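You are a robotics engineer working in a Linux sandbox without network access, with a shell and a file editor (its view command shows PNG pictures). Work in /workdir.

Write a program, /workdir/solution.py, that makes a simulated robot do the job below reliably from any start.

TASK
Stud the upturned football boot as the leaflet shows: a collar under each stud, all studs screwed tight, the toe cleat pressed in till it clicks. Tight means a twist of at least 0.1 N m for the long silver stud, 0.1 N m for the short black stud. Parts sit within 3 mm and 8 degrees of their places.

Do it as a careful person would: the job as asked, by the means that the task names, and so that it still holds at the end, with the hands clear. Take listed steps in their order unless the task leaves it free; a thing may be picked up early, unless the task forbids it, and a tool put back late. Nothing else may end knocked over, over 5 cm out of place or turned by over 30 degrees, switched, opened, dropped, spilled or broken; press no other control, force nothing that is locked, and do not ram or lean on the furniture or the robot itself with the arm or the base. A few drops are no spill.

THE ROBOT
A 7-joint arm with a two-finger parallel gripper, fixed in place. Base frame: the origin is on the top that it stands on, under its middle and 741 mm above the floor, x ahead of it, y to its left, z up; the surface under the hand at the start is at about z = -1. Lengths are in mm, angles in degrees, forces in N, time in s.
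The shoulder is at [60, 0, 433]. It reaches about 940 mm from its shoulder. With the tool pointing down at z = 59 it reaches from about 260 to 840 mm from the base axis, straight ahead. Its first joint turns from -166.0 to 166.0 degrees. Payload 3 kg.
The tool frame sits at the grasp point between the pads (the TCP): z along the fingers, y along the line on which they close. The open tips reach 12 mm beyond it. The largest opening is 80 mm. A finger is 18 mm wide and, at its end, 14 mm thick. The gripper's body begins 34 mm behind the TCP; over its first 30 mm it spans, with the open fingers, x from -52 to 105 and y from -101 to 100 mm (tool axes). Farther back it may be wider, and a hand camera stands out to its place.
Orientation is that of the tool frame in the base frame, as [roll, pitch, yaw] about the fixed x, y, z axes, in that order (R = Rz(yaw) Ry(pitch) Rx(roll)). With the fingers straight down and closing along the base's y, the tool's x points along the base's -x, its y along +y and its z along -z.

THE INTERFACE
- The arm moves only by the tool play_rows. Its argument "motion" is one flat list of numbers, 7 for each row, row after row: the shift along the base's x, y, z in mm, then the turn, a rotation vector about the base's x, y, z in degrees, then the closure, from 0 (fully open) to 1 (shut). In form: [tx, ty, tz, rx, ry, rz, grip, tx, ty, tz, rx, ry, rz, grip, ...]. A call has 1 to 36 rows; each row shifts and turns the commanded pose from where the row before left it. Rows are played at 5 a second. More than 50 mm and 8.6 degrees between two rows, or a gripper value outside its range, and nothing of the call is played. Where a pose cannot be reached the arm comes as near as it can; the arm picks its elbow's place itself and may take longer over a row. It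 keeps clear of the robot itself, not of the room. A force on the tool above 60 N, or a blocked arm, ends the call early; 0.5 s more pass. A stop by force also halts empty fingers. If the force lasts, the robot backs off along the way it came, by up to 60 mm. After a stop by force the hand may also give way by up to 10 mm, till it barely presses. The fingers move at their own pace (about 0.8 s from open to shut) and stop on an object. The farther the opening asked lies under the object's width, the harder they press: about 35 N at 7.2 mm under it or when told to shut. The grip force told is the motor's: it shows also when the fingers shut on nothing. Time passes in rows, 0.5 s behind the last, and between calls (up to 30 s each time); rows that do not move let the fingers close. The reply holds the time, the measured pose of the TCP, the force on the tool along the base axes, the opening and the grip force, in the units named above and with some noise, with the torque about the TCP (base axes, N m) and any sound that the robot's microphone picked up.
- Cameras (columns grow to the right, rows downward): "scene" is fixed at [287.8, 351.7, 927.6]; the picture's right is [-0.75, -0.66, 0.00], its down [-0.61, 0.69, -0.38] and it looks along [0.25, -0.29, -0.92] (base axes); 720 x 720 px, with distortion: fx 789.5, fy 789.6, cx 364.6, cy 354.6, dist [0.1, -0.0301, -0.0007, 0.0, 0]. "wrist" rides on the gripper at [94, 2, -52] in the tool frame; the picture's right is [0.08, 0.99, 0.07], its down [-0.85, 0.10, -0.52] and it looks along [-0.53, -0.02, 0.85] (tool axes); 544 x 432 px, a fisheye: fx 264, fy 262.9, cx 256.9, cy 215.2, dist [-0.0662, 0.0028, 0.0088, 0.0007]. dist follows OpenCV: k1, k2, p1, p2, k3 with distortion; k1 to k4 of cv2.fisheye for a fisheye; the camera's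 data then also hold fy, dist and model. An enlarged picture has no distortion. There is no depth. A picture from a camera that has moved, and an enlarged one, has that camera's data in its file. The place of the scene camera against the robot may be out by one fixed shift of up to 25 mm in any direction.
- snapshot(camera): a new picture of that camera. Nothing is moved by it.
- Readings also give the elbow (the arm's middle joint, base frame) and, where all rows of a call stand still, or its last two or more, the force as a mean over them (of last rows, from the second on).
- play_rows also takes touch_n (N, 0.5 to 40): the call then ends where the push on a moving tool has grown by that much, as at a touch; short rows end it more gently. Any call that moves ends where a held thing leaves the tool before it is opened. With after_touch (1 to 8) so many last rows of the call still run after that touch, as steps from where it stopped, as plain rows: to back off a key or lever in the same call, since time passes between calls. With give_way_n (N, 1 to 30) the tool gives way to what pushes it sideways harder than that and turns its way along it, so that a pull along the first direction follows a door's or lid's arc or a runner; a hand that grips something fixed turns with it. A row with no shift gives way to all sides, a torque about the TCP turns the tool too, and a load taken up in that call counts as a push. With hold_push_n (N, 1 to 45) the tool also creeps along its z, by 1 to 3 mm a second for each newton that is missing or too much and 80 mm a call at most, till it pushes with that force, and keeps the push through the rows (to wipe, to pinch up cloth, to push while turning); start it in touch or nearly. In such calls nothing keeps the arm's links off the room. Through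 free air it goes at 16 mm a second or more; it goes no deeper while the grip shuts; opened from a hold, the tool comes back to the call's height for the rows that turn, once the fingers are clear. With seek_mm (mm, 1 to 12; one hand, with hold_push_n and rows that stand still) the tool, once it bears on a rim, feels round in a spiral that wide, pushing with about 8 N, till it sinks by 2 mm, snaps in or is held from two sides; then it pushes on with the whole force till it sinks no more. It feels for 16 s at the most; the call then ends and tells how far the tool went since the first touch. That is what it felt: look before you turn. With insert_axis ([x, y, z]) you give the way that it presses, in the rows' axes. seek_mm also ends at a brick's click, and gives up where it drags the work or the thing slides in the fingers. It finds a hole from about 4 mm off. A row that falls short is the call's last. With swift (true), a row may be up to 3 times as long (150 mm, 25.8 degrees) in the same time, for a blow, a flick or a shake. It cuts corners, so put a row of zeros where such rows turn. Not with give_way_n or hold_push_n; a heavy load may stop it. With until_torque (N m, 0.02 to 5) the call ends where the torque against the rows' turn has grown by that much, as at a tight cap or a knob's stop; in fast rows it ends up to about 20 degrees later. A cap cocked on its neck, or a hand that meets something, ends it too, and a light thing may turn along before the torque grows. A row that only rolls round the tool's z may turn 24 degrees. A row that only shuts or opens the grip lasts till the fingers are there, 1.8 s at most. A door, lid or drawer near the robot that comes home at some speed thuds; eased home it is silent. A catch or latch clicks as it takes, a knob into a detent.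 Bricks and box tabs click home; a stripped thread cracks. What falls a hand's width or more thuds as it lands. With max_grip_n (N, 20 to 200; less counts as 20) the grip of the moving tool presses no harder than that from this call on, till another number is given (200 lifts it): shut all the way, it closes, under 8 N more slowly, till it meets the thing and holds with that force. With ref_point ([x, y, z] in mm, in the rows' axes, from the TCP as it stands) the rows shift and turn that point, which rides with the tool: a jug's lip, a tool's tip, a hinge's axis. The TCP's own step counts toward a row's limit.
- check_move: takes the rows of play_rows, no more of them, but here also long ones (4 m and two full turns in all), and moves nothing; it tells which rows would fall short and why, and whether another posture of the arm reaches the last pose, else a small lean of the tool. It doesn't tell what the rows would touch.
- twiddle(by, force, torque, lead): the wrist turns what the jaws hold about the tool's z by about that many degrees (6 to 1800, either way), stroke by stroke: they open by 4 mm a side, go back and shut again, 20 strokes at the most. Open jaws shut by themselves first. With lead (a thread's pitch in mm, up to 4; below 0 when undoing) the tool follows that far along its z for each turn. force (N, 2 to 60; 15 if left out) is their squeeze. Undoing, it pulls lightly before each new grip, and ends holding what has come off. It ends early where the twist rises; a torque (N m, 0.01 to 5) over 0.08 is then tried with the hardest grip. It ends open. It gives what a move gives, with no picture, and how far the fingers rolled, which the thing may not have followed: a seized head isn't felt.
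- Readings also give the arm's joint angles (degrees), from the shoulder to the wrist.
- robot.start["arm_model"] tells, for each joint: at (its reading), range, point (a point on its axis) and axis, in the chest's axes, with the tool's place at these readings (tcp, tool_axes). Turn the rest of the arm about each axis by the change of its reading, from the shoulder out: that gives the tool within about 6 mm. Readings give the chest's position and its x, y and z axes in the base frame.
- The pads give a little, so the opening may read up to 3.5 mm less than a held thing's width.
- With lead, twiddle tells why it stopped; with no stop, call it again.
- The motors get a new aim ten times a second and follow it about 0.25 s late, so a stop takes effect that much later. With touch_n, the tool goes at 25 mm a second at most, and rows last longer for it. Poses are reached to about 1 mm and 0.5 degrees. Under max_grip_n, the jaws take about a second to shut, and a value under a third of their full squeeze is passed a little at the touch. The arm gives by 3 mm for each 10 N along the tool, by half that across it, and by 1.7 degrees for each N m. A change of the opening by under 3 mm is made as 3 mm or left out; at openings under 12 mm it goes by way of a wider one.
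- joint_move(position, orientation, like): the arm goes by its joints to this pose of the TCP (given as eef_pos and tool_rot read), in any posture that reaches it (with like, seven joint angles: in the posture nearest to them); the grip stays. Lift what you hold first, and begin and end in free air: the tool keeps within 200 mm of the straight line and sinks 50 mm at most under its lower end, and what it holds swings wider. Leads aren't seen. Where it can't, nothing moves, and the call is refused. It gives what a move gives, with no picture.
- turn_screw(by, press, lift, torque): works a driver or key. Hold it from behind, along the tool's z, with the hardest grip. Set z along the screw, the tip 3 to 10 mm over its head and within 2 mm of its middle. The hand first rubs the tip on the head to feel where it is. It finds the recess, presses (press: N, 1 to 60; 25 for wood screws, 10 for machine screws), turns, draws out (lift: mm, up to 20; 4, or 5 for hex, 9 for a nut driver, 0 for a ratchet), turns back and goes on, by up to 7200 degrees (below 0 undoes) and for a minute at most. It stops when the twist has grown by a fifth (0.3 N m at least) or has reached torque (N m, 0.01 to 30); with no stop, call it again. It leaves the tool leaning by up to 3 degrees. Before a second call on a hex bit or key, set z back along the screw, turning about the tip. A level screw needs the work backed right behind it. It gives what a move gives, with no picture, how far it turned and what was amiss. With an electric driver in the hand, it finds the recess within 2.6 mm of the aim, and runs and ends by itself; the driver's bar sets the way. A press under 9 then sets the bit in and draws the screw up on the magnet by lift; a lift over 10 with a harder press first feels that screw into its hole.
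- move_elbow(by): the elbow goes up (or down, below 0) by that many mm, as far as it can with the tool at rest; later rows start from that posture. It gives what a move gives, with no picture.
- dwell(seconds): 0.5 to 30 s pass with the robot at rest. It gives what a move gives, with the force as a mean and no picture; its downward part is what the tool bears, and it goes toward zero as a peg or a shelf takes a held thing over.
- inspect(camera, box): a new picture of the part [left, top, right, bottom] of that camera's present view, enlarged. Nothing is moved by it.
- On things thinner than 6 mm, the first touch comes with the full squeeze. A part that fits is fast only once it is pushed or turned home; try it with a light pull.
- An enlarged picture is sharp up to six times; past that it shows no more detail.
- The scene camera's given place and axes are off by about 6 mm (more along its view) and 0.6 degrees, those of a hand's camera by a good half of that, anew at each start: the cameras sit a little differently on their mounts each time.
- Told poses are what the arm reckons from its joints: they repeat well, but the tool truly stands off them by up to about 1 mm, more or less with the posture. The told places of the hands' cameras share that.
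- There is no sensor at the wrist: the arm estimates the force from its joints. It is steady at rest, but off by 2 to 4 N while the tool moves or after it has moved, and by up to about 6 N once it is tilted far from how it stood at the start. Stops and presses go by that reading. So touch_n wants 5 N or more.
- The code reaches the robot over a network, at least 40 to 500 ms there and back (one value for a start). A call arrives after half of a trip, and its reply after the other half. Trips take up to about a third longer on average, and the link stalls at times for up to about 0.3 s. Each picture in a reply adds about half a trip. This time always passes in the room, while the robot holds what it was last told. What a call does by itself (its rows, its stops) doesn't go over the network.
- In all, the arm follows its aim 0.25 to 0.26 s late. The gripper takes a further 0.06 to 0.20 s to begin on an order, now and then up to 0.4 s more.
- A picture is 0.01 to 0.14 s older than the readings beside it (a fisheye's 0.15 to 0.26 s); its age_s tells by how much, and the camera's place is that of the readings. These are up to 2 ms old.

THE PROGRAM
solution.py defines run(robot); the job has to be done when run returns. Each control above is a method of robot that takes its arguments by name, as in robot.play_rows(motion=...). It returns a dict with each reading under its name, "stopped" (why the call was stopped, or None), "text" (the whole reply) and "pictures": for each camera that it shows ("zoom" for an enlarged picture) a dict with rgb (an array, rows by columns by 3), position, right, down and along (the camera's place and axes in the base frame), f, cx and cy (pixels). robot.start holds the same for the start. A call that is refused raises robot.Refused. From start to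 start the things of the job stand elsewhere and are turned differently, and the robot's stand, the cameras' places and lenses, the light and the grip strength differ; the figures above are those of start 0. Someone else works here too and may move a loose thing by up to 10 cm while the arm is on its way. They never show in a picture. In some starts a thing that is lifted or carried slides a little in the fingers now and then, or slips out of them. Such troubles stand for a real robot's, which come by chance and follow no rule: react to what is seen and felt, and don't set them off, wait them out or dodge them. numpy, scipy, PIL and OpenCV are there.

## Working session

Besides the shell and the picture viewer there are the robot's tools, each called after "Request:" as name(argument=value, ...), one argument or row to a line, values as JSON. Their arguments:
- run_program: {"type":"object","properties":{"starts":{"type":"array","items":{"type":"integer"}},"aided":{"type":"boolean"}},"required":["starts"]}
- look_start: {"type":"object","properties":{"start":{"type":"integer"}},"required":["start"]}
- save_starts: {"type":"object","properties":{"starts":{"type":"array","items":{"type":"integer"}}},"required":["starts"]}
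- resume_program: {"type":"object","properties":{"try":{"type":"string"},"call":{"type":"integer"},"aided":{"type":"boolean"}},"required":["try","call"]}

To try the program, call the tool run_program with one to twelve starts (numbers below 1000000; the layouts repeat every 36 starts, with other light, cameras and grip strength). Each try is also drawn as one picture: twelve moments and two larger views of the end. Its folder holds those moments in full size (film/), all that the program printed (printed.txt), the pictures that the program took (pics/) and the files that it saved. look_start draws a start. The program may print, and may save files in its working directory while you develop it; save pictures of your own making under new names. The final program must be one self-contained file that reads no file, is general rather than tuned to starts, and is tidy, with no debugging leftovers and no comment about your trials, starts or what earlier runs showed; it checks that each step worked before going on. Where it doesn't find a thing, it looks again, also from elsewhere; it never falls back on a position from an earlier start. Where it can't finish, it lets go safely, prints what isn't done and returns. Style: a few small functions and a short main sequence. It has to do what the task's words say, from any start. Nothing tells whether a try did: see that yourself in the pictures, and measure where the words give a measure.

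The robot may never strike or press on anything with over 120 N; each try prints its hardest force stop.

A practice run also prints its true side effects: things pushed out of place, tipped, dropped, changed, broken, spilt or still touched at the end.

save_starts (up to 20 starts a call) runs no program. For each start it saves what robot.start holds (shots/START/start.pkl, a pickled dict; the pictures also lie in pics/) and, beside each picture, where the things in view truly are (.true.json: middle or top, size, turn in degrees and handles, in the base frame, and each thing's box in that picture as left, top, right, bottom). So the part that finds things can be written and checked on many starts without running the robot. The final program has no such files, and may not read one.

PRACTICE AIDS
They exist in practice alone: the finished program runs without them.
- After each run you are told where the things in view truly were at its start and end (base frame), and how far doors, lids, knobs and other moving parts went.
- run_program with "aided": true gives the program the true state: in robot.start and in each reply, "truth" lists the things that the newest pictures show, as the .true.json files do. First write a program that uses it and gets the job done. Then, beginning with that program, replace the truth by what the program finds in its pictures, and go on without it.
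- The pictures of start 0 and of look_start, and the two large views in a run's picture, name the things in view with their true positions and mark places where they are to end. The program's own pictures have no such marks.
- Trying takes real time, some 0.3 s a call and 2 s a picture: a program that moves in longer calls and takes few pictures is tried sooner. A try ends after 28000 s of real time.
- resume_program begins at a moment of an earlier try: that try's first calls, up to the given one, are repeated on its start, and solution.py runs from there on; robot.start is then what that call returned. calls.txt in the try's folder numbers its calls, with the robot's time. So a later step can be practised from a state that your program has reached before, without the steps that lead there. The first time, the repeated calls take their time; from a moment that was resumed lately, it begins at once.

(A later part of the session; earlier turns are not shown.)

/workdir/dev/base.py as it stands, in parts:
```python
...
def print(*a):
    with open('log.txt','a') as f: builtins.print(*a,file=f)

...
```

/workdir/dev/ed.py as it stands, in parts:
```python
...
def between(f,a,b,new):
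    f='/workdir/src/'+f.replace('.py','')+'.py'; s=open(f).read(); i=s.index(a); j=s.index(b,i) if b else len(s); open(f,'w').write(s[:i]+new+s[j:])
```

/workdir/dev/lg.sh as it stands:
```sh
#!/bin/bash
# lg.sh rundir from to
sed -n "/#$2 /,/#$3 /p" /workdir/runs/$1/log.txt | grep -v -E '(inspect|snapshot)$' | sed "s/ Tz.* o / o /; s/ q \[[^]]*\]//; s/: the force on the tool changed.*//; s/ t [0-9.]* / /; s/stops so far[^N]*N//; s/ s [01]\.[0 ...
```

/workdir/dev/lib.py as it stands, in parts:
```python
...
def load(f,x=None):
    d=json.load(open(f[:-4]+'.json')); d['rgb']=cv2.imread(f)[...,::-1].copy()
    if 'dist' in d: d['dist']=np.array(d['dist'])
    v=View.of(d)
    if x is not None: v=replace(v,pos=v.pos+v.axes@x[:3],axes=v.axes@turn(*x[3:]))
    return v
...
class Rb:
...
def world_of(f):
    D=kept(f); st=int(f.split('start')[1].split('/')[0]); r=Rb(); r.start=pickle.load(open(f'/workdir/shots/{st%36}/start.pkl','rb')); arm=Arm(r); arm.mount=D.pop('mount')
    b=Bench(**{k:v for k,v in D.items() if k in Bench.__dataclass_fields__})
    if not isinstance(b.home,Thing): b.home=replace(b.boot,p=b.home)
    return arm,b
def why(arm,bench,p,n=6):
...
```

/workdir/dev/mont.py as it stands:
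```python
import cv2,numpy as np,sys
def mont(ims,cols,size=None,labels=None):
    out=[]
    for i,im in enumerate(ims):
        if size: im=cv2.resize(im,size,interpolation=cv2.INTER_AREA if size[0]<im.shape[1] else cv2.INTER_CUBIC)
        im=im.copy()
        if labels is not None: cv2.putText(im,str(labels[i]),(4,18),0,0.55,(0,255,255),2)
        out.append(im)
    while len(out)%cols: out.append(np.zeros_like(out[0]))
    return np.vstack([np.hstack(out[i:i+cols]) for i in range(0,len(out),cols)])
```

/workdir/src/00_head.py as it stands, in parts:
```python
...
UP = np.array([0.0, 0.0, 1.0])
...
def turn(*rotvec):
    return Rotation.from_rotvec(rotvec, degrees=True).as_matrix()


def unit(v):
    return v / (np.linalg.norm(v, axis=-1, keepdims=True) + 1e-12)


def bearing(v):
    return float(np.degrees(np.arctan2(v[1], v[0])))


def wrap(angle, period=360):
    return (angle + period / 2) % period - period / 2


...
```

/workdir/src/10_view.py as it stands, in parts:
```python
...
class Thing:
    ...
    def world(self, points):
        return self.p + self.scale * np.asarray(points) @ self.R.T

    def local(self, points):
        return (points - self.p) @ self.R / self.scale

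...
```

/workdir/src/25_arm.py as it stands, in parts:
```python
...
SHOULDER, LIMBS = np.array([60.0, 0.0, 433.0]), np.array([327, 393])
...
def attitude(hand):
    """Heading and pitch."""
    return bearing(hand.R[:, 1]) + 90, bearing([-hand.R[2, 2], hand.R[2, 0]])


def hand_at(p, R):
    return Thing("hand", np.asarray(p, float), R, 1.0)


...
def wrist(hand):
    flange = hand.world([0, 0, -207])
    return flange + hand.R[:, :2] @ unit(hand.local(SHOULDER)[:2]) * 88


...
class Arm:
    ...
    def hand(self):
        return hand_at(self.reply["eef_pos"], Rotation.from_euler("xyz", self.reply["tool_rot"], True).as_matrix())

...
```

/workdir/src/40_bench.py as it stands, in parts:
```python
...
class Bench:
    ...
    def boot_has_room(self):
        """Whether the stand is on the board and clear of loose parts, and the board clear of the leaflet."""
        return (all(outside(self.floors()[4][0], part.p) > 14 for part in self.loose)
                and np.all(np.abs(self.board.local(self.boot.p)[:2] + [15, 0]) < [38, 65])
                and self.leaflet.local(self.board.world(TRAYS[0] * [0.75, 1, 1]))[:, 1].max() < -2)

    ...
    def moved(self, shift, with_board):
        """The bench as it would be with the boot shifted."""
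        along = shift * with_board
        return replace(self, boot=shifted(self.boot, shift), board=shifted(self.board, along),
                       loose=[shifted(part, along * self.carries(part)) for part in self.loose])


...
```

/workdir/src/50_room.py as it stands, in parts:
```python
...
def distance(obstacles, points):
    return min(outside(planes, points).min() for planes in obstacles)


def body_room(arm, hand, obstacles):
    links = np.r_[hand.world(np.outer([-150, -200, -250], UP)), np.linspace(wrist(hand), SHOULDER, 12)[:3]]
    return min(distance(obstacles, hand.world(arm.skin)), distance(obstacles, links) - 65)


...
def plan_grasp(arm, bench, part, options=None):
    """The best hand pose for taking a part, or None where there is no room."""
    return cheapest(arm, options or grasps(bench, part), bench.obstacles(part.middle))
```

```bash
cd /workdir && sed -i 's/; s\/ s \[01\]/; s\/hardest press of base[^N]*N\/\/; s\/ s [01]/' dev/lg.sh; sed -n '/#606 /,/#651 /p' runs/035_start115/log.txt | grep -v -E '(inspect|snapshot)$' | sed 's/hardest press of base[^N]*N//; s/ Tz.* o / o /; s/ F \[[^]]*\]//' | cut -c1-330; grep -n "leant on" runs/035_start115/log.txt runs/031_start32/log.txt runs/019_start7/log.txt runs/015_start29/log.txt | cut -c1-330 | head -12
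```

```text
  #606 play13  t 1385.00 [242.3,229.1,186.9] [170.2,-9.9,-83.1] o 26.90 q [94,-4,-44,166,-6,31,-40] 
  #607 play2  t 1385.90 [241.6,228.6,250.3] [170.3,-9.8,-83.1] o 26.90 q [89,-21,-42,165,-20,47,-30] 
  #608 join0 {'position': [241.97979882421816, 228.7185796734259, 250.0], 'orientation': [170.0609442584366, -9.864970504849106, -82.77983726589827], 'like': [51.492509451541245, -16.506135078636973, 0.0, 165.6651890581803, 0.0, 44.80955493651854, -44.86775746108515]} t 1387.90 [242.1,229.0,250.3] [170.1,-9.9,-82.6] o 26.90 q [5
  #609 play7  t 1390.00 [243.4,230.3,172.2] [179.6,-0.2,-83.4] o 26.90 q [50,-1,1,174,1,8,-46] 
  #610 play5 {'touch_n': 6} t 1391.50 [241.7,228.2,157.2] [-180.0,0.1,-83.4] o 26.90 q [29,4,16,173,-19,3,-32] 
  #611 play5 {'touch_n': 6} t 1393.10 [241.4,227.8,152.9] [-180.0,0.1,-83.4] o 26.90 q [33,5,12,173,-24,2,-29] 
  #612 play2 {'max_grip_n': 20} t 1394.60 [242.1,227.8,153.1] [-180.0,0.1,-83.5] o 17.10 q [33,5,11,173,-24,2,-29] 
  #613 twid0 {'by': 950, 'lead': 0.8, 'force': 30, 'torque': 0.2} t 1455.70 [241.7,227.5,150.4] [180.0,0.9,-135.9] o 27.60 q [52,6,-1,174,-4,0,10]  fingers rolled: 950.0 strokes: 7
  #614 play5  t 1460.40 [241.7,227.7,181.1] [179.9,0.8,-135.9] o 24.80 q [159,22,-88,169,68,23,-39] 
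  #615 play11  t 1463.10 [241.9,228.2,180.9] [170.1,-9.6,-82.4] o 24.80 q [150,16,-89,164,34,34,-69] 
  #616 play2  t 1463.90 [240.8,228.3,211.6] [170.1,-9.6,-82.7] o 24.80 q [164,28,-101,164,42,46,-75] out of reach, approached as far as the arm can: row 1 (row 1: the arm would meet the robot's body; short by 4.0 mm and 0.0 degrees) 
  #617 join0 {'position': [241.8597988242182, 228.44857967342588, 250.0], 'orientation': [170.03088536587396, -9.774763384720385, -82.56988990593294], 'like': [51.477949191478494, -16.58248460724704, 0.0, 165.74389315407512, 0.0, 44.76558477674414, -45.09757664799258]} t 1467.80 [241.8,228.5,249.9] [169.8,-9.6,-82.5] o 24.80 q [
  #618 play7  t 1469.90 [243.0,230.3,171.8] [179.6,-0.2,-83.3] o 24.80 q [51,-1,1,174,1,8,-46] 
  #619 play5 {'touch_n': 6} t 1471.40 [241.1,228.1,157.7] [-180.0,0.1,-83.3] o 24.80 q [28,4,18,173,-19,3,-32] 
  #620 play5 {'touch_n': 6} t 1473.00 [241.5,228.5,152.6] [179.9,0.0,-83.7] o 24.80 q [32,5,12,172,-24,3,-28] 
  #621 play2 {'max_grip_n': 20} t 1474.30 [241.4,228.4,152.6] [-180.0,0.0,-83.7] o 17.10 q [32,5,12,172,-25,2,-28] 
  #622 twid0 {'by': 950, 'lead': 0.8, 'force': 30, 'torque': 0.2} t 1534.70 [234.9,221.6,149.4] [180.0,-0.4,55.8] o 27.30 q [139,23,-65,166,82,21,119]  fingers rolled: 531.0 strokes: 9
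  #623 play5  t 1535.90 [234.6,221.8,150.5] [180.0,-0.4,55.7] o 24.10 q [143,26,-68,166,84,24,119] out of reach, approached as far as the arm can: row 1 (row 1: joint 7 at its end (1 is at the shoulder); short by 9.0 mm and 0.0 degrees) 
TROUBLE a pose is out of reach
===== screw_in black stud [26, 29.30, 0] 1
  #624 play3  t 1536.70 [234.6,221.8,150.5] [180.0,-0.4,55.7] o 24.10 q [143,26,-68,166,84,24,119] out of reach, approached as far as the arm can: row 1 (row 1: joint 7 at its end (1 is at the shoulder); short by 33.0 mm and 0.0 degrees) 
  #625 play3  t 1537.40 [234.6,221.8,150.5] [180.0,-0.4,55.7] o 24.10 q [143,26,-68,166,84,24,119] out of reach, approached as far as the arm can: row 1 (row 1: joint 7 at its end (1 is at the shoulder); short by 33.0 mm and 0.0 degrees) 
  #626 play3  t 1538.20 [234.6,221.8,150.5] [180.0,-0.4,55.7] o 24.10 q [143,26,-68,166,84,24,119] out of reach, approached as far as the arm can: row 1 (row 1: joint 7 at its end (1 is at the shoulder); short by 33.0 mm and 0.0 degrees) 
  #627 play3  t 1538.90 [234.6,221.8,150.5] [180.0,-0.4,55.7] o 24.10 q [143,26,-68,166,84,24,119] out of reach, approached as far as the arm can: row 1 (row 1: joint 7 at its end (1 is at the shoulder); short by 33.0 mm and 0.0 degrees) 
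  #628 play3  t 1539.70 [234.6,221.8,150.5] [180.0,-0.4,55.7] o 24.10 q [143,26,-68,166,84,24,119] out of reach, approached as far as the arm can: row 1 (row 1: joint 7 at its end (1 is at the shoulder); short by 33.0 mm and 0.0 degrees) 
  #629 play3  t 1540.40 [234.6,221.8,150.5] [180.0,-0.4,55.7] o 24.10 q [143,26,-68,166,84,24,119] out of reach, approached as far as the arm can: row 1 (row 1: joint 7 at its end (1 is at the shoulder); short by 33.0 mm and 0.0 degrees) 
  #630 play3  t 1541.10 [234.6,221.8,150.5] [180.0,-0.4,55.7] o 24.10 q [143,26,-68,166,84,24,119] out of reach, approached as far as the arm can: row 1 (row 1: joint 7 at its end (1 is at the shoulder); short by 33.0 mm and 0.0 degrees) 
  #631 play3  t 1542.10 [234.6,221.8,150.5] [180.0,-0.4,55.7] o 24.10 q [143,26,-68,166,84,24,119] out of reach, approached as far as the arm can: row 1 (row 1: joint 7 at its end (1 is at the shoulder); short by 33.0 mm and 0.0 degrees) 
  #632 play33  t 1543.00 [234.6,221.8,150.5] [180.0,-0.4,55.7] o 24.10 q [143,26,-68,166,84,24,119] out of reach, approached as far as the arm can: row 1 (row 1: joint 7 at its end (1 is at the shoulder); short by 0.0 mm and 7.0 degrees) 
TROUBLE a pose is out of reach
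===== screw_in black stud [26, 29.30, 0] 2
  #633 play3  t 1543.80 [234.6,221.8,150.5] [180.0,-0.4,55.7] o 24.10 q [143,26,-68,166,84,24,119] out of reach, approached as far as the arm can: row 1 (row 1: joint 7 at its end (1 is at the shoulder); short by 33.0 mm and 0.0 degrees) 
  #634 play3  t 1544.50 [234.6,221.8,150.5] [180.0,-0.4,55.7] o 24.10 q [143,26,-68,166,84,24,119] out of reach, approached as far as the arm can: row 1 (row 1: joint 7 at its end (1 is at the shoulder); short by 33.0 mm and 0.0 degrees) 
  #635 play3  t 1545.30 [234.6,221.8,150.5] [180.0,-0.4,55.7] o 24.10 q [143,26,-68,166,84,24,119] out of reach, approached as far as the arm can: row 1 (row 1: joint 7 at its end (1 is at the shoulder); short by 33.0 mm and 0.0 degrees) 
  #636 play3  t 1546.00 [234.6,221.8,150.5] [180.0,-0.4,55.7] o 24.10 q [143,26,-68,166,84,24,119] out of reach, approached as far as the arm can: row 1 (row 1: joint 7 at its end (1 is at the shoulder); short by 33.0 mm and 0.0 degrees) 
  #637 play3  t 1546.80 [234.6,221.8,150.5] [180.0,-0.4,55.7] o 24.10 q [143,26,-68,166,84,24,119] out of reach, approached as far as the arm can: row 1 (row 1: joint 7 at its end (1 is at the shoulder); short by 33.0 mm and 0.0 degrees) 
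  #638 play3  t 1547.50 [234.6,221.8,150.5] [180.0,-0.4,55.7] o 24.10 q [143,26,-68,166,84,24,119] out of reach, approached as far as the arm can: row 1 (row 1: joint 7 at its end (1 is at the shoulder); short by 33.0 mm and 0.0 degrees) 
  #639 play3  t 1548.30 [234.6,221.8,150.5] [180.0,-0.4,55.7] o 24.10 q [143,26,-68,166,84,24,119] out of reach, approached as far as the arm can: row 1 (row 1: joint 7 at its end (1 is at the shoulder); short by 33.0 mm and 0.0 degrees) 
  #640 play3  t 1549.00 [234.6,221.8,150.5] [180.0,-0.4,55.7] o 24.10 q [143,26,-68,166,84,24,119] out of reach, approached as far as the arm can: row 1 (row 1: joint 7 at its end (1 is at the shoulder); short by 33.0 mm and 0.0 degrees) 
  #641 play33  t 1550.00 [234.6,221.8,150.5] [180.0,-0.4,55.7] o 24.10 q [143,26,-68,166,84,24,119] out of reach, approached as far as the arm can: row 1 (row 1: joint 7 at its end (1 is at the shoulder); short by 0.0 mm and 7.0 degrees) 
TROUBLE a pose is out of reach
TROUBLE a pose is out of reach
===== fit_part black stud [26, 29.30, 0] 1
  #642 play3  t 1550.80 [234.6,221.8,150.5] [180.0,-0.4,55.7] o 24.10 q [143,26,-68,166,84,24,119] out of reach, approached as far as the arm can: row 1 (row 1: joint 7 at its end (1 is at the shoulder); short by 33.0 mm and 0.0 degrees) 
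  #643 play3  t 1551.50 [234.6,221.8,150.5] [180.0,-0.4,55.7] o 24.10 q [143,26,-68,166,84,24,119] out of reach, approached as far as the arm can: row 1 (row 1: joint 7 at its end (1 is at the shoulder); short by 33.0 mm and 0.0 degrees) 
  #644 play3  t 1552.20 [234.6,221.8,150.5] [180.0,-0.4,55.7] o 24.10 q [143,26,-68,166,84,24,119] out of reach, approached as far as the arm can: row 1 (row 1: joint 7 at its end (1 is at the shoulder); short by 33.0 mm and 0.0 degrees) 
  #645 play3  t 1553.00 [234.6,221.8,150.5] [180.0,-0.4,55.7] o 24.10 q [143,26,-68,166,84,24,119] out of reach, approached as far as the arm can: row 1 (row 1: joint 7 at its end (1 is at the shoulder); short by 33.0 mm and 0.0 degrees) 
  #646 play3  t 1553.70 [234.6,221.8,150.5] [180.0,-0.4,55.7] o 24.10 q [143,26,-68,166,84,24,119] out of reach, approached as far as the arm can: row 1 (row 1: joint 7 at its end (1 is at the shoulder); short by 33.0 mm and 0.0 degrees) 
  #647 play3  t 1554.50 [234.6,221.8,150.5] [180.0,-0.4,55.7] o 24.10 q [143,26,-68,166,84,24,119] out of reach, approached as far as the arm can: row 1 (row 1: joint 7 at its end (1 is at the shoulder); short by 33.0 mm and 0.0 degrees) 
  #648 play3  t 1555.20 [234.6,221.8,150.5] [180.0,-0.4,55.7] o 24.10 q [143,26,-68,166,84,24,119] out of reach, approached as far as the arm can: row 1 (row 1: joint 7 at its end (1 is at the shoulder); short by 33.0 mm and 0.0 degrees) 
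  #649 play3  t 1556.00 [234.6,221.8,150.5] [180.0,-0.4,55.7] o 24.10 q [143,26,-68,166,84,24,119] out of reach, approached as far as the arm can: row 1 (row 1: joint 7 at its end (1 is at the shoulder); short by 33.0 mm and 0.0 degrees) 
  #650 play33  t 1557.00 [234.6,221.8,150.5] [180.0,-0.4,55.7] o 24.10 q [143,26,-68,166,84,24,119] out of reach, approached as far as the arm can: row 1 (row 1: joint 7 at its end (1 is at the shoulder); short by 0.0 mm and 7.0 degrees) 
TROUBLE a pose is out of reach
===== fit_part black stud [26, 29.30, 0] 2
  #651 play3  t 1557.70 [234.6,221.8,150.5] [180.0,-0.4,55.7] o 24.10 q [143,26,-68,166,84,24,119] out of reach, approached as far as the arm can: row 1 (row 1: joint 7 at its end (1 is at the shoulder); short by 33.0 mm and 0.0 degrees) 
runs/035_start115/log.txt:583:  #457 play1  t 1136.40 [433.1,446.7,33.4] [-179.9,20.0,-176.7] F [-1.0,0.5,-1.7] Tz 0.17 o 31.80 q [72,52,-21,118,-19,1,76] the forearm leant on something, up to 12 N
runs/035_start115/log.txt:584:  #458 play6 {'touch_n': 6} t 1138.10 [437.7,449.2,19.7] [179.5,20.4,-177.4] F [0.1,-1.1,-0.4] Tz 0.13 o 31.80 q [72,55,-21,116,-18,0,77] the forearm leant on something, up to 52 N hardest press of base, trunk or arm so far: 51 N
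runs/035_start115/log.txt:585:  #459 play6 {'touch_n': 6} t 1139.90 [435.5,449.3,14.5] [179.5,20.4,-177.4] F [-0.8,-0.1,-0.3] Tz 0.08 o 31.80 q [73,56,-21,116,-18,-1,77] the forearm leant on something, up to 33 N hardest press of base, trunk or arm so far: 51 N
runs/035_start115/log.txt:588:  #460 play22  t 1144.80 [214.0,273.6,255.9] [-179.8,-6.3,-119.5] F [-0.2,0.6,-3.1] Tz -0.14 o 31.80 q [78,-19,-21,167,-11,38,8] the forearm leant on something, up to 33 N hardest press of base, trunk or arm so far: 51 N
runs/031_start32/log.txt:16:  #16 play34  t 74.20 [138.4,-324.7,418.8] [-177.1,-2.3,104.9] F [1.5,1.5,-1.7] Tz -0.08 o 79.90 q [-44,-42,-29,154,-23,69,19] the wrist leant on something, up to 68 N hardest press of base, trunk or arm so far: 62 N stops so far: 1 stopped in row 26: the arm was blocked (hand on something outside)
runs/019_start7/log.txt:70:  #66 play33  t 193.90 [540.9,48.5,329.7] [179.9,-18.9,-174.2] F [-0.1,-0.7,-0.1] Tz 0.08 o 15.70 q [-19,8,26,123,-3,69,2] the wrist leant on something, up to 35 N stops so far: 1 stopped in row 11: the arm was blocked (hand on something outside)
runs/019_start7/log.txt:183:  #153 play33  t 441.70 [529.6,48.3,329.4] [179.8,-18.8,-174.1] F [-0.3,-0.8,0.6] Tz 0.18 o 31.80 q [4,5,2,126,0,68,0] the wrist leant on something, up to 39 N hardest press of base, trunk or arm so far: 31 N stops so far: 2 stopped in row 11: the arm was blocked (hand on something outside)
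runs/019_start7/log.txt:213:  #180 play33  t 560.60 [530.3,48.2,330.0] [-179.9,-18.9,-174.1] F [1.4,-1.2,-0.3] Tz 0.15 o 31.80 q [4,5,2,125,0,68,0] the wrist leant on something, up to 47 N hardest press of base, trunk or arm so far: 42 N stops so far: 3 stopped in row 11: the arm was blocked (hand on something outside)
runs/019_start7/log.txt:243:  #207 play33  t 682.80 [528.7,46.2,330.1] [-179.7,-19.0,-174.4] F [0.2,-1.6,0.4] Tz 0.08 o 31.80 q [4,5,2,126,0,68,0] the wrist leant on something, up to 44 N hardest press of base, trunk or arm so far: 42 N stops so far: 4 stopped in row 11: the arm was blocked (hand on something outside)
runs/019_start7/log.txt:273:  #234 play33  t 811.70 [541.2,47.8,330.0] [-179.9,-18.9,-174.8] F [0.8,-1.2,0.3] Tz 0.12 o 31.80 q [4,7,1,123,0,69,1] the wrist leant on something, up to 40 N hardest press of base, trunk or arm so far: 42 N stops so far: 5 stopped in row 11: the arm was blocked (hand on something outside)
runs/019_start7/log.txt:276:  #235 play20  t 816.40 [247.2,283.1,329.5] [180.0,-0.1,-123.4] F [0.3,-1.8,0.6] Tz 0.05 o 31.80 q [37,-30,22,163,15,46,-11] the wrist leant on something, up to 15 N hardest press of base, trunk or arm so far: 42 N stops so far: 5
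runs/019_start7/log.txt:359:  #305 play33  t 1051.80 [528.8,48.4,329.0] [-179.8,-19.0,-174.3] F [-0.4,-0.8,0.2] Tz 0.26 o 24.80 q [-14,5,20,126,-2,68,2] the wrist leant on something, up to 42 N hardest press of base, trunk or arm so far: 42 N stops so far: 6 stopped in row 11: the arm was blocked (hand on something outside)
```

```bash
cd /workdir && ls runs/035_start86 | grep -v '^f0' | head -40; ls runs/035_start86/film; grep -n '^survey' runs/035_start86/log.txt | sed 's/\(black\|silver\) stud[^;]*;//g' | cut -c1-400 | head -5
```

```text
bench312.pkl
bench430.pkl
bench495.pkl
bench544.pkl
bench61.pkl
bench625.pkl
bench658.pkl
bench737.pkl
bench787.pkl
bench858.pkl
bench885.pkl
calls.txt
film
film.png
log.txt
pics
printed.txt
solution.py
state01_84.pkl
state02_111.pkl
state03_165.pkl
state04_224.pkl
state05_259.pkl
state06_335.pkl
state07_371.pkl
00_0s.png
01_49s.png
02_97s.png
03_254s.png
04_446s.png
05_874s.png
06_1289s.png
07_1586s.png
08_1960s.png
09_2580s.png
10_3195s.png
11_3786s.png
76:survey       cleat 0.93 t0 [272. 239.  22.]; orange collar 0.97 t0 [230. 428.  10.]; orange collar 0.97 t0 [410. 461.  -2.]; blue collar 0.97 t0 [362. 465.  -2.]; orange collar 0.98 t0 [227. 339.  10.]; orange collar 0.98 t0 [175. 279.  -2.]; blue collar 0.98 t0 [268. 291.  10.];
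402:survey orange collar 0.45 t135 [860. 396.   3.]; orange collar 0.46 t58 [887. 374.   6.]; orange collar 0.51 t126 [917. 360.   4.];     cleat 0.94 t0 [272. 239.  22.]; orange collar 0.97 t0 [177. 374.  -2.]; orange collar 0.97 t0 [411. 461.  -2.];
587:survey cleat 0.46 t0 [625. 380.  22.]; orange collar 0.47 t135 [889. 393.   3.]; orange collar 0.50 t127 [859. 390.   4.]; cleat 0.50 t0 [659. 292.  22.]; cleat 0.55 t0 [270. 258.  22.]; cleat 0.82 t0 [274. 239.  22.];    
698:survey orange collar 0.46 t138 [884. 373.   3.];     cleat 0.98 t0 [272. 239.  22.];
776:survey orange collar 0.46 t135 [860. 396.   3.]; cleat 0.46 t60 [909. 381.   1.]; orange collar 0.53 t121 [917. 360.   4.];     cleat 0.95 t0 [272. 239.  22.];
```

View /workdir/runs/035_start86/film.png

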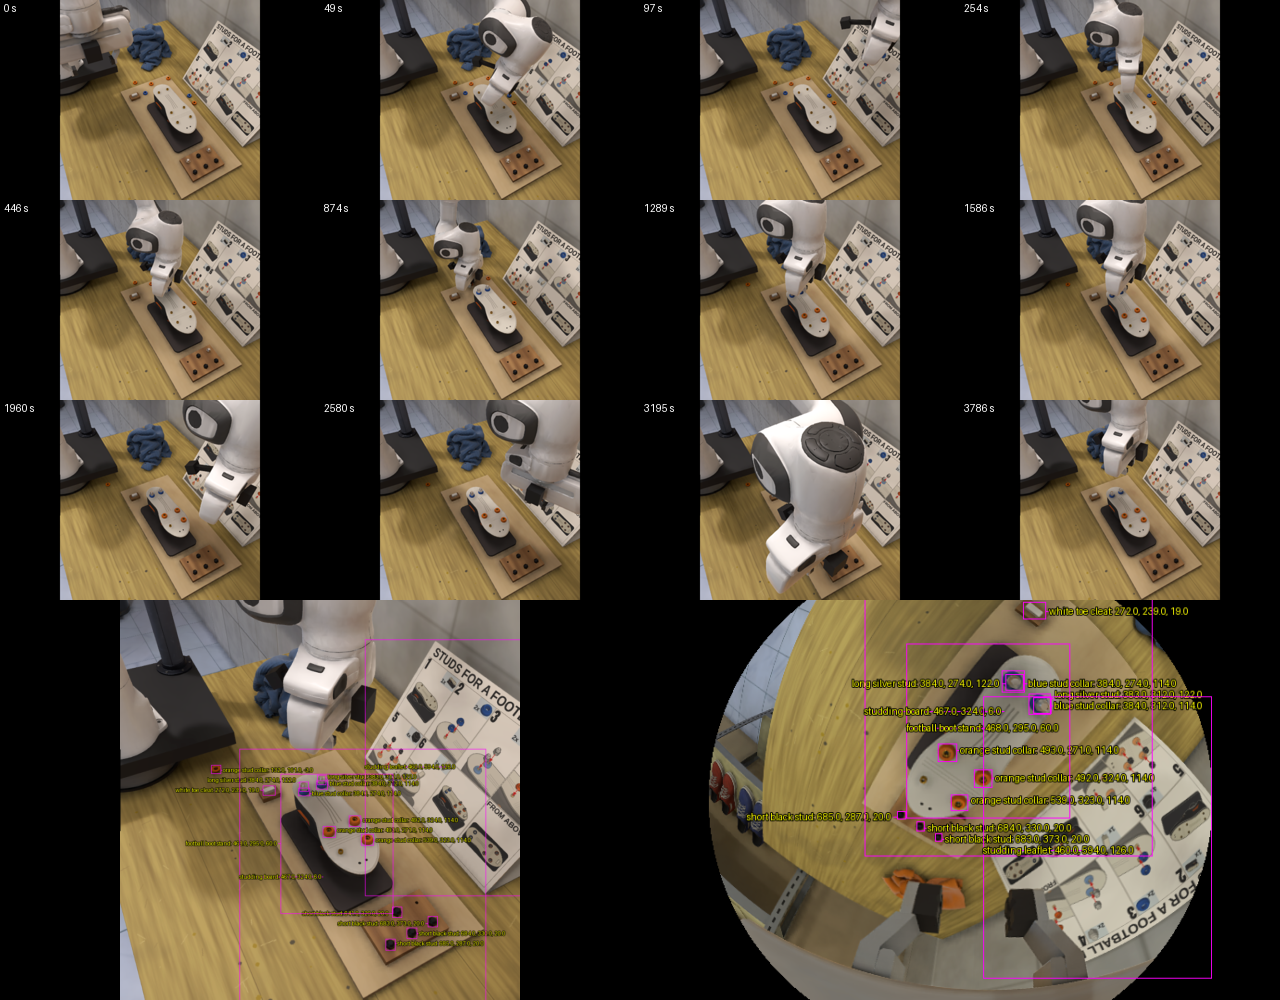

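```bash
cd /workdir && cat src/20_shapes.py | sed -n 1,54p; cat dev/lib.py | head -70; ls shots | head -50 | tr '\n' ' '; grep -E '^relocate|^<board' runs/035_start115/log.txt | head -8; sed -n 575,584p runs/035_start115/log.txt | cut -c1-200
```

```text
# ---------------------------------------------------------------- the things of the job

def stud_shape(*crown, inner):
    return Shape([lathe((8.55, 0), (8.55, 8.4), sides=6), lathe((7.2, 8.4), *crown),
                  lathe((2.4, -SHANK), (2.4, 0), sides=16)], [(ring(*crown[-1]), 1)], inner=inner)


def cleat_shape():
    corner = [(0.6, 0), (1.7, 0.8), (2, 2), (2, CLEAT - 2), (1.7, CLEAT - 0.8), (0.6, CLEAT)]
    body = np.vstack([lathe(*corner, sides=12, x=x, y=y) for x, y in grid((-11, 11), (-4, 4))])
    return Shape([body, *(lathe((1.2, -PIN), (2.1, 2 - PIN), (2.1, 0), sides=16, x=x) for x in (-7, 7))])


# The boot's frame lies in the sole, x toward the toe.  A part's frame lies in the face that it sits on.
SHANK, PIN, INSERT, COLLAR, CLEAT = 7.0, 8.0, 5.8, 8.1, 11.6
TABLE, BOARD, PLATE, RACK = -124, -112, -104, -98.5
HEEL = [(-90, 20, 0), (-90, -20, 0)]
FOREFOOT = [(26, 29.3, 0), (76, 26.7, 0), (26, -26.7, 0), (76, -29.3, 0)]
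TOE, WAIST = (112.2, -4, 0), (-30, -8, 0)
LEDGES = [(-32, -15, 0), (104, -4, 0)]
SOLE = np.array([(x, y, 0) for x, y in [
    (-133, 0), (-130, 14), (-122, 27), (-111, 35), (-100, 37.5), (-15, 41), (25, 47.3), (50, 49), (75, 47),
    (100, 37.4), (120, 21.7), (130, 8), (133.5, -7), (130, -22), (120, -33), (100, -45), (80, -50.5), (62, -51.6),
    (40, -49.8), (20, -44.7), (-6, -37), (-20, -34.7), (-75, -39), (-100, -39.3), (-112, -36), (-122, -28),
    (-130, -16)]])
TRAYS = [grid((-280, 280), (-130, 130), (TABLE, BOARD)), grid((163, 253), (-68, 68), (BOARD, RACK)),
         grid((-225, -195), (-107, -63), (BOARD, RACK))]
SLOTS = np.r_[grid((185, 231), (-46, 0, 46), [RACK]), [(-210, -85, RACK)]]
SHAPES = {
    "board": Shape(TRAYS, step=4),
    "leaflet": Shape([], [(np.array([(-210, 0, 2), (210, 0, 2), (210, 72, 126), (-210, 72, 126)]), 1)], step=4),
    "boot": Shape([lathe((4.5, 0), (4.5, INSERT), sides=10, x=x, y=y) for x, y, _ in HEEL + FOREFOOT],
                  [(SOLE, 1)] + [(ring(2.5, 0, 8, TOE[0], TOE[1] + y), 1) for y in (-7, 7)], step=2.5),
    "insert": Shape([lathe((4.5, 0), (4.5, INSERT))], [(ring(2.6, INSERT - 0.5), 1)]),
    "holes": Shape([], [(ring(2.5, 0, x=x), 1) for x in (-7, 7)]),
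    "blue collar": Shape([lathe((11.3, 0), (11.3, 3.8), (8.9, COLLAR))], [(ring(5.1, COLLAR), 1), (ring(5.1, 0), -1)]),
    "silver stud": stud_shape((6.2, 13), (4.1, 16.1), inner=0.8),
    "black stud": stud_shape((5.7, 10.5), (4, 11.9), inner=0.25),
    "cleat": cleat_shape(),
}
SHAPES["orange collar"] = SHAPES["blue collar"]
STEPS = [(kind, site) for kind, sites in [("blue collar", HEEL), ("silver stud", HEEL), ("orange collar", FOREFOOT),
                                          ("black stud", FOREFOOT), ("cleat", [TOE])] for site in sites]


def seat(boot, kind, site):
    """A thing in its place on the boot."""
    return Thing(kind, boot.world(site + COLLAR * ("stud" in kind) * UP), turn(0, 0, 90) @ boot.R, boot.scale)


def landmarks(boot):
    return [seat(boot, "insert", site) for site in HEEL + FOREFOOT] + [seat(boot, "holes", TOE)]
import sys,glob,json,pickle,os
sys.path.insert(0,'/workdir/dev')
from mont import mont
import types
M=types.ModuleType('sol'); sys.modules['sol']=M
exec(compile(''.join(open(f).read() for f in sorted(glob.glob('/workdir/src/*.py'))),'sol','exec'),M.__dict__)
globals().update({k:v for k,v in M.__dict__.items() if not k.startswith('__')})
np.set_printoptions(precision=2,suppress=True,linewidth=170)
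def load(f,x=None):
    d=json.load(open(f[:-4]+'.json')); d['rgb']=cv2.imread(f)[...,::-1].copy()
    if 'dist' in d: d['dist']=np.array(d['dist'])
    v=View.of(d)
    if x is not None: v=replace(v,pos=v.pos+v.axes@x[:3],axes=v.axes@turn(*x[3:]))
    return v
def draw(view,things,half=20,px=400,screens=(),gain=1.0,mid=None,above=False):
    p=view.patch(things[0].p if mid is None else mid,half,2*half/px,above); im=(255*(np.nan_to_num(p.rgb)/255)**(1/gain)).astype('u1')[:px,:px,::-1].copy()
    for t in things:
        for u in t.edges(p,screens)[1]: cv2.circle(im,tuple((u*4).round().astype(int)),3,(0,255,0),-1,cv2.LINE_AA,2)
    return cv2.resize(im,(px,px))
def things(T,key):
    if isinstance(T,dict): T=T['things']
    return [t for t in T if key in t['name']]
def unplain(o):
    if isinstance(o,dict) and 'focal' in o: return View(o['rgb'] if o['rgb'].ndim==3 else cv2.imdecode(o['rgb'],1),o['pos'],o['axes'],o['focal'],o['centre'],o.get('fisheye',o.get('dist')))
    if isinstance(o,dict) and 'kind' in o and 'R' in o: return Thing(**o)
    if isinstance(o,list): return [unplain(x) for x in o]
    if isinstance(o,dict): return {k:unplain(x) for k,x in o.items()}
    return o
def kept(f): return unplain(pickle.load(open(f,'rb')))
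h=open('/workdir/dev/hook.py').read(); exec(h[h.index('def _fmt'):h.index('def note')])
def note(*a): print(*map(_fmt,a))
M.note=note
def plane(v,T,xs,ys,k,g=10):
    X,Y=np.meshgrid(np.arange(*xs,1/k),np.arange(ys[1],ys[0],-1/k))
    im=sample(v.rgb,v.project(T.world(np.stack([X,Y,0*X],-1))))[...,::-1].copy()
    for a in range(*xs,g): im[::3,int((a-xs[0])*k)]=(0,200,0) if a%50 else (0,0,255)
    for a in range(ys[0]+g,ys[1],g): im[int((ys[1]-a)*k),::3]=(0,200,0) if a%50 else (0,0,255)
    return im
class Rb:
    n=0
    def check_move(s,**k): s.n+=1; return {}
def world_of(f):
    D=kept(f); st=int(f.split('start')[1].split('/')[0]); r=Rb(); r.start=pickle.load(open(f'/workdir/shots/{st%36}/start.pkl','rb')); arm=Arm(r); arm.mount=D.pop('mount')
    b=Bench(**{k:v for k,v in D.items() if k in Bench.__dataclass_fields__})
    if not isinstance(b.home,Thing): b.home=replace(b.boot,p=b.home)
    return arm,b
def why(arm,bench,p,n=6):
    ob=bench.obstacles(p.middle); rows=[]
    for (hd,c),pi in itertools.product(grasp_headings(p,bench),range(-25,56,5)):
        h,sl=hand_on(p,tool_axes(hd,pi))
        if in_reach(h):
            f=finger_room(h,width(p,h)+PLAY,ob); b=body_room(arm,h,ob)
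            rows.append((min(f+4,b),round(wrap(hd-bearing(bench.boot.R[:,0]))),pi,round(f,1),round(b,1),round(sl,1),int(np.argmin([outside(o,h.world(arm.skin)).min() for o in ob]))))
    return [r[1:] for r in sorted(rows)[::-1][:n]]
0 1 10 11 12 13 14 15 16 17 18 19 2 20 21 22 23 24 25 26 27 28 29 3 30 31 32 33 34 35 36 39 4 43 5 53 56 58 6 69 7 79 8 9 <board [275.72 273.99 128.9 ] yaw -89.3 tilt 0.0 s 1.0785 sc 0.64> <leaflet [446.63 276.91  -4.83] yaw -89.5 tilt 0.0 s 1.0000 sc 0.78>
relocate <boot [245.47 279.36 128.9 ] yaw -89.7 tilt 0.0 s 1.0785 sc 0.79> [2.18 0.1  0.  ]
relocate <boot [275.43 280.04 128.9 ] yaw -87.6 tilt 0.0 s 1.0785 sc 0.76> [0.7  0.16 0.  ]
relocate <boot [296.29 280.65 128.9 ] yaw -85.3 tilt 0.0 s 1.0785 sc 0.76> [ 0.47 -1.95  0.  ]
relocate <boot [234.1  277.01 128.9 ] yaw -86.7 tilt 0.0 s 1.0785 sc 0.64> [-0.83 -2.2   0.  ]
relocate <boot [217.86 274.95 128.9 ] yaw -86.8 tilt 0.0 s 1.0785 sc 0.63> [ 0.65 -0.79  0.  ]
relocate <boot [207.38 274.71 128.9 ] yaw -84.7 tilt 0.0 s 1.0785 sc 0.66> [ 0.08 -9.91  0.  ]
relocate <boot [208.37 252.21 128.9 ] yaw -84.7 tilt 0.0 s 1.0785 sc 0.65> [ 4.75 -1.08  0.  ]
  #451 check_move every row is in reach
  #452 check_move every row is in reach
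plan <orange collar [434.07 446.94   3.9 ] yaw -87.8 tilt 180.0 s 1.0785 sc 0.93> heading -90.00 pitch -20.00 slant 160.00 room 5.60
  #453 play15  t 1130.20 [430.9,446.7,330.1] [179.9,20.1,-177.2] F [-1.4,-1.6,-2.2] Tz 0.15 o 31.80 q [76,9,-24,128,-22,32,67]
  #454 play13  t 1133.40 [431.6,446.9,40.3] [-179.9,19.9,-176.6] F [-0.3,-0.2,-1.1] Tz 0.13 o 31.80 q [73,51,-21,119,-19,1,76]
  #455 inspect
seen <orange collar [434.  447.2   3.9] yaw -87.0 tilt 180.0 s 1.0785 sc 0.68> [-148.15  208.64 -119.9 ]
  #456 check_move every row is in reach
  #457 play1  t 1136.40 [433.1,446.7,33.4] [-179.9,20.0,-176.7] F [-1.0,0.5,-1.7] Tz 0.17 o 31.80 q [72,52,-21,118,-19,1,76] the forearm leant on something, up to 12 N
  #458 play6 {'touch_n': 6} t 1138.10 [437.7,449.2,19.7] [179.5,20.4,-177.4] F [0.1,-1.1,-0.4] Tz 0.13 o 31.80 q [72,55,-21,116,-18,0,77] the forearm leant on something, up to 52 N hardest press of ba
```

```bash
cd /workdir/dev && cat > t_fore.py <<'E'
from lib import *
S=pickle.load(open('/workdir/shots/18/start.pkl','rb')); am=S['arm_model']
J=am['joints'] if 'joints' in am else am
print(am.keys() if isinstance(am,dict) else type(am))
def fk(q):
    R=np.eye(3); t=np.zeros(3); out=[]
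    for j,qq in zip(J,q):
        p=R@np.array(j['point'])+t; a=R@np.array(j['axis']); out.append((p+S['chest position'],a))
        T=turn(*a*(qq-j['at'])); R=T@R; t=T@(t-p)+p
    return out, hand_at(R@np.array(am['tcp'])+t+S['chest position'], R@np.array(am['tool_axes']).T)
for q,bp,yaw,sc in [([-36,54,-16,121,4,-8,40],[484.2,-266.4,121.7],-178.2,1.0286),([-35,52,-17,122,4,-8,40],[484.2,-266.4,121.7],-178.2,1.0286),([72,52,-21,118,-19,1,76],[296.3,280.6,128.9],-85.3,1.0785),([73,51,-21,119,-19,1,76],[296.3,280.6,128.9],-85.3,1.0785)]:
    js,h=fk(q); boot=Thing('boot',np.array(bp),turn(0,0,yaw),1.0)
    p5,a5=js[4]; p6,a6=js[5]
    s=np.linalg.lstsq(np.c_[a5,-a6],p6-p5,rcond=None)[0]; c=p5+a5*s[0]
    side=np.cross(h.R[:,2],unit(wrist(h)-h.world([0,0,-207])))
    print('tcp',h.p,'wrist',c,'model',wrist(h),'a6',a6,'model',side,'a5',a5)
    for d in (-130,-85,0,85,130): print('   ',d,boot.local(c+a6*d), boot.local(wrist(h)+side*d))
E
python3 t_fore.py
```

```text
dict_keys(['at', 'range', 'point', 'axis', 'slides', 'tcp', 'tool_axes'])Traceback (most recent call last):
  File "/workdir/dev/t_fore.py", line 12, in <module>
    js,h=fk(q); boot=Thing('boot',np.array(bp),turn(0,0,yaw),1.0)
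         ~~^^^
  File "/workdir/dev/t_fore.py", line 8, in fk
    p=R@np.array(j['point'])+t; a=R@np.array(j['axis']); out.append((p+S['chest position'],a))
                 ~^^^^^^^^^
TypeError: string indices must be integers, not 'str'
```

```bash
cd /workdir/dev && sed -i "s/^J=.*/J=[dict(at=a,point=p,axis=x) for a,p,x in zip(am['at'],am['point'],am['axis'])]/" t_fore.py && python3 t_fore.py
```

```text
dict_keys(['at', 'range', 'point', 'axis', 'slides', 'tcp', 'tool_axes'])
tcp [ 378.49 -472.21   17.84] wrist [ 317.86 -341.99  190.92] model [ 313.85 -345.59  192.15] a6 [ 0.74  0.63 -0.22] model [ 0.7   0.68 -0.23] a5 [-0.08 -0.23 -0.97]
    -130 [267.9  149.46  97.2 ] [266.53 158.69 100.45]
    -85 [233.54 122.07  87.52] [234.07 129.31  90.06]
    0 [168.63  70.32  69.22] [172.76  73.8   70.45]
    85 [103.72  18.58  50.91] [111.44  18.29  50.83]
    130 [69.36 -8.81 41.23] [ 78.99 -11.09  40.44]
tcp [ 382.6  -476.71   34.87] wrist [ 320.12 -343.33  204.86] model [ 316.12 -346.92  206.13] a6 [ 0.74  0.63 -0.22] model [ 0.7   0.67 -0.24] a5 [-0.08 -0.25 -0.97]
    -130 [265.67 150.61 111.93] [264.3  159.76 115.36]
    -85 [231.31 123.31 101.97] [231.84 130.49 104.65]
    0 [166.41  71.74  83.16] [170.53  75.2   84.43]
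    85 [101.52  20.17  64.35] [109.22  19.91  64.2 ]
    130 [67.16 -7.13 54.39] [76.76 -9.36 53.49]
tcp [435.21 446.74  35.2 ] wrist [349.53 357.04 222.83] model [328.42 364.59 215.31] a6 [-0.92  0.19 -0.33] model [-0.84  0.44 -0.3 ] a5 [ 0.34  0.03 -0.94]
    -130 [-37.47 177.05 137.04] [-14.58 143.64 125.23]
    -85 [-49.36 136.3  122.12] [-37.6  107.39 111.79]
    0 [-71.82  59.31  93.93] [-81.08  38.9   86.41]
    85 [-94.28 -17.67  65.74] [-124.56  -29.59   61.04]
    130 [-106.17  -58.43   50.82] [-147.58  -65.84   47.6 ]
tcp [425.74 450.9   39.9 ] wrist [341.82 359.71 227.61] model [320.6  367.01 220.19] a6 [-0.93  0.18 -0.33] model [-0.85  0.43 -0.29] a5 [ 0.34  0.04 -0.94]
    -130 [-42.14 170.14 141.36] [-18.86 137.   129.6 ]
    -85 [-53.55 129.2  126.6 ] [-41.45 100.42 116.34]
    0 [-75.11  51.85  98.71] [-84.13  31.3   91.29]
    85 [-96.67 -25.5   70.83] [-126.8   -37.81   66.24]
    130 [-108.09  -66.45   56.06] [-149.39  -74.4    52.98]
```

```bash
cd /workdir/dev && cat ed.py && cat > e9.py <<'E'
from ed import *
between('50_room.py','def body_room','def finger_room','''def body_room(arm, hand, obstacles):
    """The room left round the gripper, the last links, and the forearm's head, which stands out beside the wrist."""
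    joint = wrist(hand)
    links = np.r_[hand.world(np.outer([-150, -200, -250], UP)), np.linspace(joint, SHOULDER, 12)[:3]]
    head = joint + np.outer([50, 95], unit(np.cross(hand.R[:, 2], joint - hand.p)))
    return min(distance(obstacles, hand.world(arm.skin)), distance(obstacles, links) - 65, distance(obstacles, head) - 56)


''')
E
python3 e9.py; sed -n 30,45p ../src/50_room.py; ls ../runs/035_start90/bench*; cat t_map2.py
cat > t_90.py <<'E'
from lib import *
Rb.check_move=lambda s,**k:{'text':''}
arm,b=world_of(sorted(glob.glob('/workdir/runs/035_start90/bench19*.pkl'))[0])
p=[x for x in b.loose if x.kind=='blue collar' and x.score>.8][0]
print(b.board.local(p.middle), b.leaflet.local(p.middle))
for dy in (0,-28,-42,-55,-70):
  for dx in (0,-20,-40):
    m=b.moved(b.home.p+b.home.R@[dx,dy,0]-b.boot.p,False)
    out=[]
    for m.leeway in (0,6,10,15):
        h=plan_grasp(arm,m,p)
        out.append(h and (round(wrap(attitude(h)[0]-bearing(b.boot.R[:,0]))),round(attitude(h)[1])))
    print(dx,dy,m.boot_has_room(),out)
print(why(arm,b,p,12))
E
OMP_NUM_THREADS=1 python3 t_90.py
```

```text
def sub(f,a,b,n=1):
    f='/workdir/src/'+f.replace('.py','')+'.py'; s=open(f).read(); assert a in s,(f,a); open(f,'w').write(s.replace(a,b,n))
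def between(f,a,b,new):
    f='/workdir/src/'+f.replace('.py','')+'.py'; s=open(f).read(); i=s.index(a); j=s.index(b,i) if b else len(s); open(f,'w').write(s[:i]+new+s[j:])

def body_room(arm, hand, obstacles):
    """The room left round the gripper, the last links, and the forearm's head, which stands out beside the wrist."""
    joint = wrist(hand)
    links = np.r_[hand.world(np.outer([-150, -200, -250], UP)), np.linspace(joint, SHOULDER, 12)[:3]]
    head = joint + np.outer([50, 95], unit(np.cross(hand.R[:, 2], joint - hand.p)))
    return min(distance(obstacles, hand.world(arm.skin)), distance(obstacles, links) - 65, distance(obstacles, head) - 56)


def finger_room(hand, gap, obstacles):
    return distance(obstacles, hand.world(both_fingers(FINGER_SKIN, gap)))


def in_reach(hand):
    """A first judgement of the joints' ranges; the last joint of a leaning hand is left to the arm's own check."""
    spin = 150 if hand.tilt > 160 else 175
../runs/035_start90/bench112.pkl
../runs/035_start90/bench198.pkl
from lib import *
from multiprocessing import Pool
Rb.check_move=lambda s,**k:{'text':''}
def one(a):
    x,y=a
    for l in (6,15):
      for sh in (0,-42,-70,-100):
        b.boot=replace(b.boot,p=b.home.world([0,sh,0]),R=b.home.R)
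        q=b.boot.world([x,y,0]); z=ground(b.floors()[:5],q+ring(6,0,8)).max()
        p=Thing('orange collar',np.r_[q[:2],z],np.eye(3),b.boot.scale)
        b.leeway=l; h=plan_grasp(arm,b,p)
        if h: return f"{l}/{-sh}/{attitude(h)[1]:.0f}".rjust(10)
    return 'X'.rjust(10)
for f in sys.argv[1:]:
  arm,b=world_of(sorted(glob.glob(f'/workdir/runs/{f}/bench*.pkl'))[0]); b.loose=[]
  print(f,b.home.local(b.leaflet.p))
  with Pool(2) as P:
    for y in (75,52,-52):
        print('%4d'%y,' '.join(P.map(one,[(x,y) for x in (-100,-50,0,50,100)],1)),flush=True)
[ 112.55  159.56 -119.9 ] [147.85 -11.19   4.22]
0 0 True [None, None, None, (-75, -15)]
-20 0 False [None, None, None, (-75, -15)]
-40 0 False [None, None, None, (-75, -15)]
0 -28 True [None, None, None, (-75, -15)]
-20 -28 True [None, None, None, (-75, -15)]
-40 -28 True [None, None, None, (-75, -15)]
0 -42 True [None, None, None, (-75, -15)]
-20 -42 True [None, None, None, (-75, -15)]
-40 -42 True [None, None, None, (-75, -15)]
0 -55 True [None, None, None, (-75, -15)]
-20 -55 True [None, None, None, (-75, -15)]
-40 -55 True [None, None, None, (-75, -15)]
0 -70 False [None, None, None, (-75, -15)]
-20 -70 False [None, None, None, (-75, -15)]
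-40 -70 False [None, None, (90, 35), (-75, -15)]
[(-90, -10, np.float64(0.9), np.float64(-1.9), np.float64(0.5), 8), (-68, -15, np.float64(-5.5), np.float64(-2.3), np.float64(0.5), 8), (-82, -10, np.float64(-0.6), np.float64(-2.7), np.float64(0.5), 8), (-60, -15, np.float64(-6.4), np.float64(-3.0), np.float64(0.5), 8), (-98, -10, np.float64(-2.1), np.float64(-3.3), np.float64(0.5), 8), (-75, -10, np.float64(-3.7), np.float64(-3.7), np.float64(0.5), 8), (-105, -10, np.float64(-4.0), np.float64(-3.9), np.float64(0.5), 8), (-68, -10, np.float64(-4.2), np.float64(-4.0), np.float64(0.5), 8), (-75, -15, np.float64(-3.5), np.float64(-5.1), np.float64(0.5), 8), (-60, -10, np.float64(-6.9), np.float64(-5.2), np.float64(0.5), 8), (-52, -20, np.float64(-8.5), np.float64(-6.6), np.float64(0.6), 8), (-82, -15, np.float64(-0.3), np.float64(-7.1), np.float64(0.5), 8)]
```

```bash
cd /workdir && grep -c "was blocked" runs/03[0-5]*/log.txt | grep -v ':0'; grep -h "was blocked" runs/0[23]*/log.txt | sed 's/.*stopped in row [0-9]*: //' | cut -c1-80 | sort | uniq -c; grep -h "twid" runs/035_start79/log.txt runs/035_start115/log.txt runs/03[34]_start43/log.txt | sed 's/.*} t/ t/; s/ F .* o / o /; s/hardest[^N]*N//' | cut -c1-200
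```

```text
runs/031_start32/log.txt:1
runs/035_start90/log.txt:26
     26 the arm was blocked (forearm on something outside)
      1 the arm was blocked (hand on something outside)
 t 541.90 [266.8,378.6,150.9] [-179.7,-0.5,-124.8] o 26.90 q [64,17,-2,149,1,15,5] fingers rolled: 950.0 strokes: 7
 t 612.30 [267.2,379.0,150.7] [-179.5,0.4,-161.7] o 24.80 q [70,17,-7,149,7,14,39] fingers rolled: 861.0 strokes: 7 stopped: the twist at the wrist rose to the torque asked for
 t 793.60 [223.3,377.6,149.7] [-180.0,0.0,-119.4] o 28.00 q [58,16,6,153,-8,12,12] fingers rolled: 950.0 strokes: 7
 t 864.60 [223.8,378.0,150.0] [-179.5,-0.4,-173.5] o 26.90 q [67,16,0,152,1,13,60] fingers rolled: 852.0 strokes: 7 stopped: the twist at the wrist rose to the torque asked for
 t 1479.20 [253.9,227.8,152.1] [179.9,0.1,-135.8] o 26.90 q [46,6,3,172,-4,2,8] fingers rolled: 950.0 strokes: 7
 t 1549.60 [254.2,228.0,151.1] [-179.5,-0.2,-144.2] o 24.80 q [48,6,-1,172,-8,3,20] fingers rolled: 836.0 strokes: 7 stopped: the twist at the wrist rose to the torque asked for
 t 1744.40 [258.0,175.9,151.1] [-178.8,-9.7,-143.5] o 28.00 q [25,3,16,172,-5,15,9] fingers rolled: 950.0 strokes: 7
 t 1825.20 [258.6,176.1,155.5] [171.0,-3.5,-68.3] o 24.80 q [19,1,22,172,-3,16,-68] fingers rolled: 863.0 strokes: 8 stopped: the twist at the wrist rose to the torque asked for
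 t 2198.20 [180.0,220.6,151.3] [-178.1,10.8,71.9] o 15.00 q [-7,4,63,174,-15,16,-180] fingers rolled: 233.0 strokes: 7 stopped: the arm has no room for the strokes
 t 2305.20 [177.8,215.8,151.4] [-177.8,-13.4,-124.7] o 25.90 q [37,1,23,173,-5,19,10] fingers rolled: 950.0 strokes: 7
 t 2362.80 [178.6,217.6,163.3] [-175.2,-13.7,-136.4] o 0.00 q [47,-2,15,173,1,24,17] fingers rolled: 467.0 strokes: 4 stopped: the grip shut on nothing
 t 2398.70 [177.7,216.4,155.5] [167.8,-4.2,-43.7] o 25.20 q [44,0,17,174,-2,19,-72] fingers rolled: 144.0 strokes: 4 stopped: the twist at the wrist rose to the torque asked for
 t 2752.50 [286.2,186.3,150.7] [-180.0,0.3,-147.1] o 24.80 q [41,6,-1,173,4,1,4] fingers rolled: 950.0 strokes: 7
 t 2830.30 [287.2,185.3,151.4] [-180.0,0.3,-161.1] o 24.80 q [40,5,-1,173,-1,1,21] fingers rolled: 836.0 strokes: 7 stopped: the twist at the wrist rose to the torque asked for
 t 515.90 [267.4,378.4,150.8] [-179.3,0.0,-124.1] o 26.90 q [64,17,-2,149,0,14,6] fingers rolled: 950.0 strokes: 7
 t 585.60 [267.5,378.2,150.9] [-179.9,0.0,-161.6] o 24.80 q [69,17,-6,149,7,14,38] fingers rolled: 862.0 strokes: 7 stopped: the twist at the wrist rose to the torque asked for
 t 780.50 [223.3,377.2,149.8] [179.4,-0.1,-118.8] o 28.00 q [54,16,10,153,-10,12,12] fingers rolled: 950.0 strokes: 7
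 t 850.60 [223.6,378.1,150.0] [179.7,0.1,-173.1] o 28.00 q [68,15,-1,153,1,12,59] fingers rolled: 852.0 strokes: 7 stopped: the twist at the wrist rose to the torque asked for
 t 1455.70 [241.7,227.5,150.4] [180.0,0.9,-135.9] o 27.60 q [52,6,-1,174,-4,0,10]  fingers rolled: 950.0 strokes: 7
 t 1534.70 [234.9,221.6,149.4] [180.0,-0.4,55.8] o 27.30 q [139,23,-65,166,82,21,119]  fingers rolled: 531.0 strokes: 9
 t 796.70 [263.0,377.7,151.4] [-179.8,-1.0,-124.1] o 26.90 q [63,17,-1,149,0,15,6] fingers rolled: 950.0 strokes: 7
 t 865.10 [263.7,377.7,152.1] [179.7,0.2,-167.8] o 24.80 q [72,17,-8,150,10,14,42] fingers rolled: 862.0 strokes: 7 stopped: the twist at the wrist rose to the torque asked for
```

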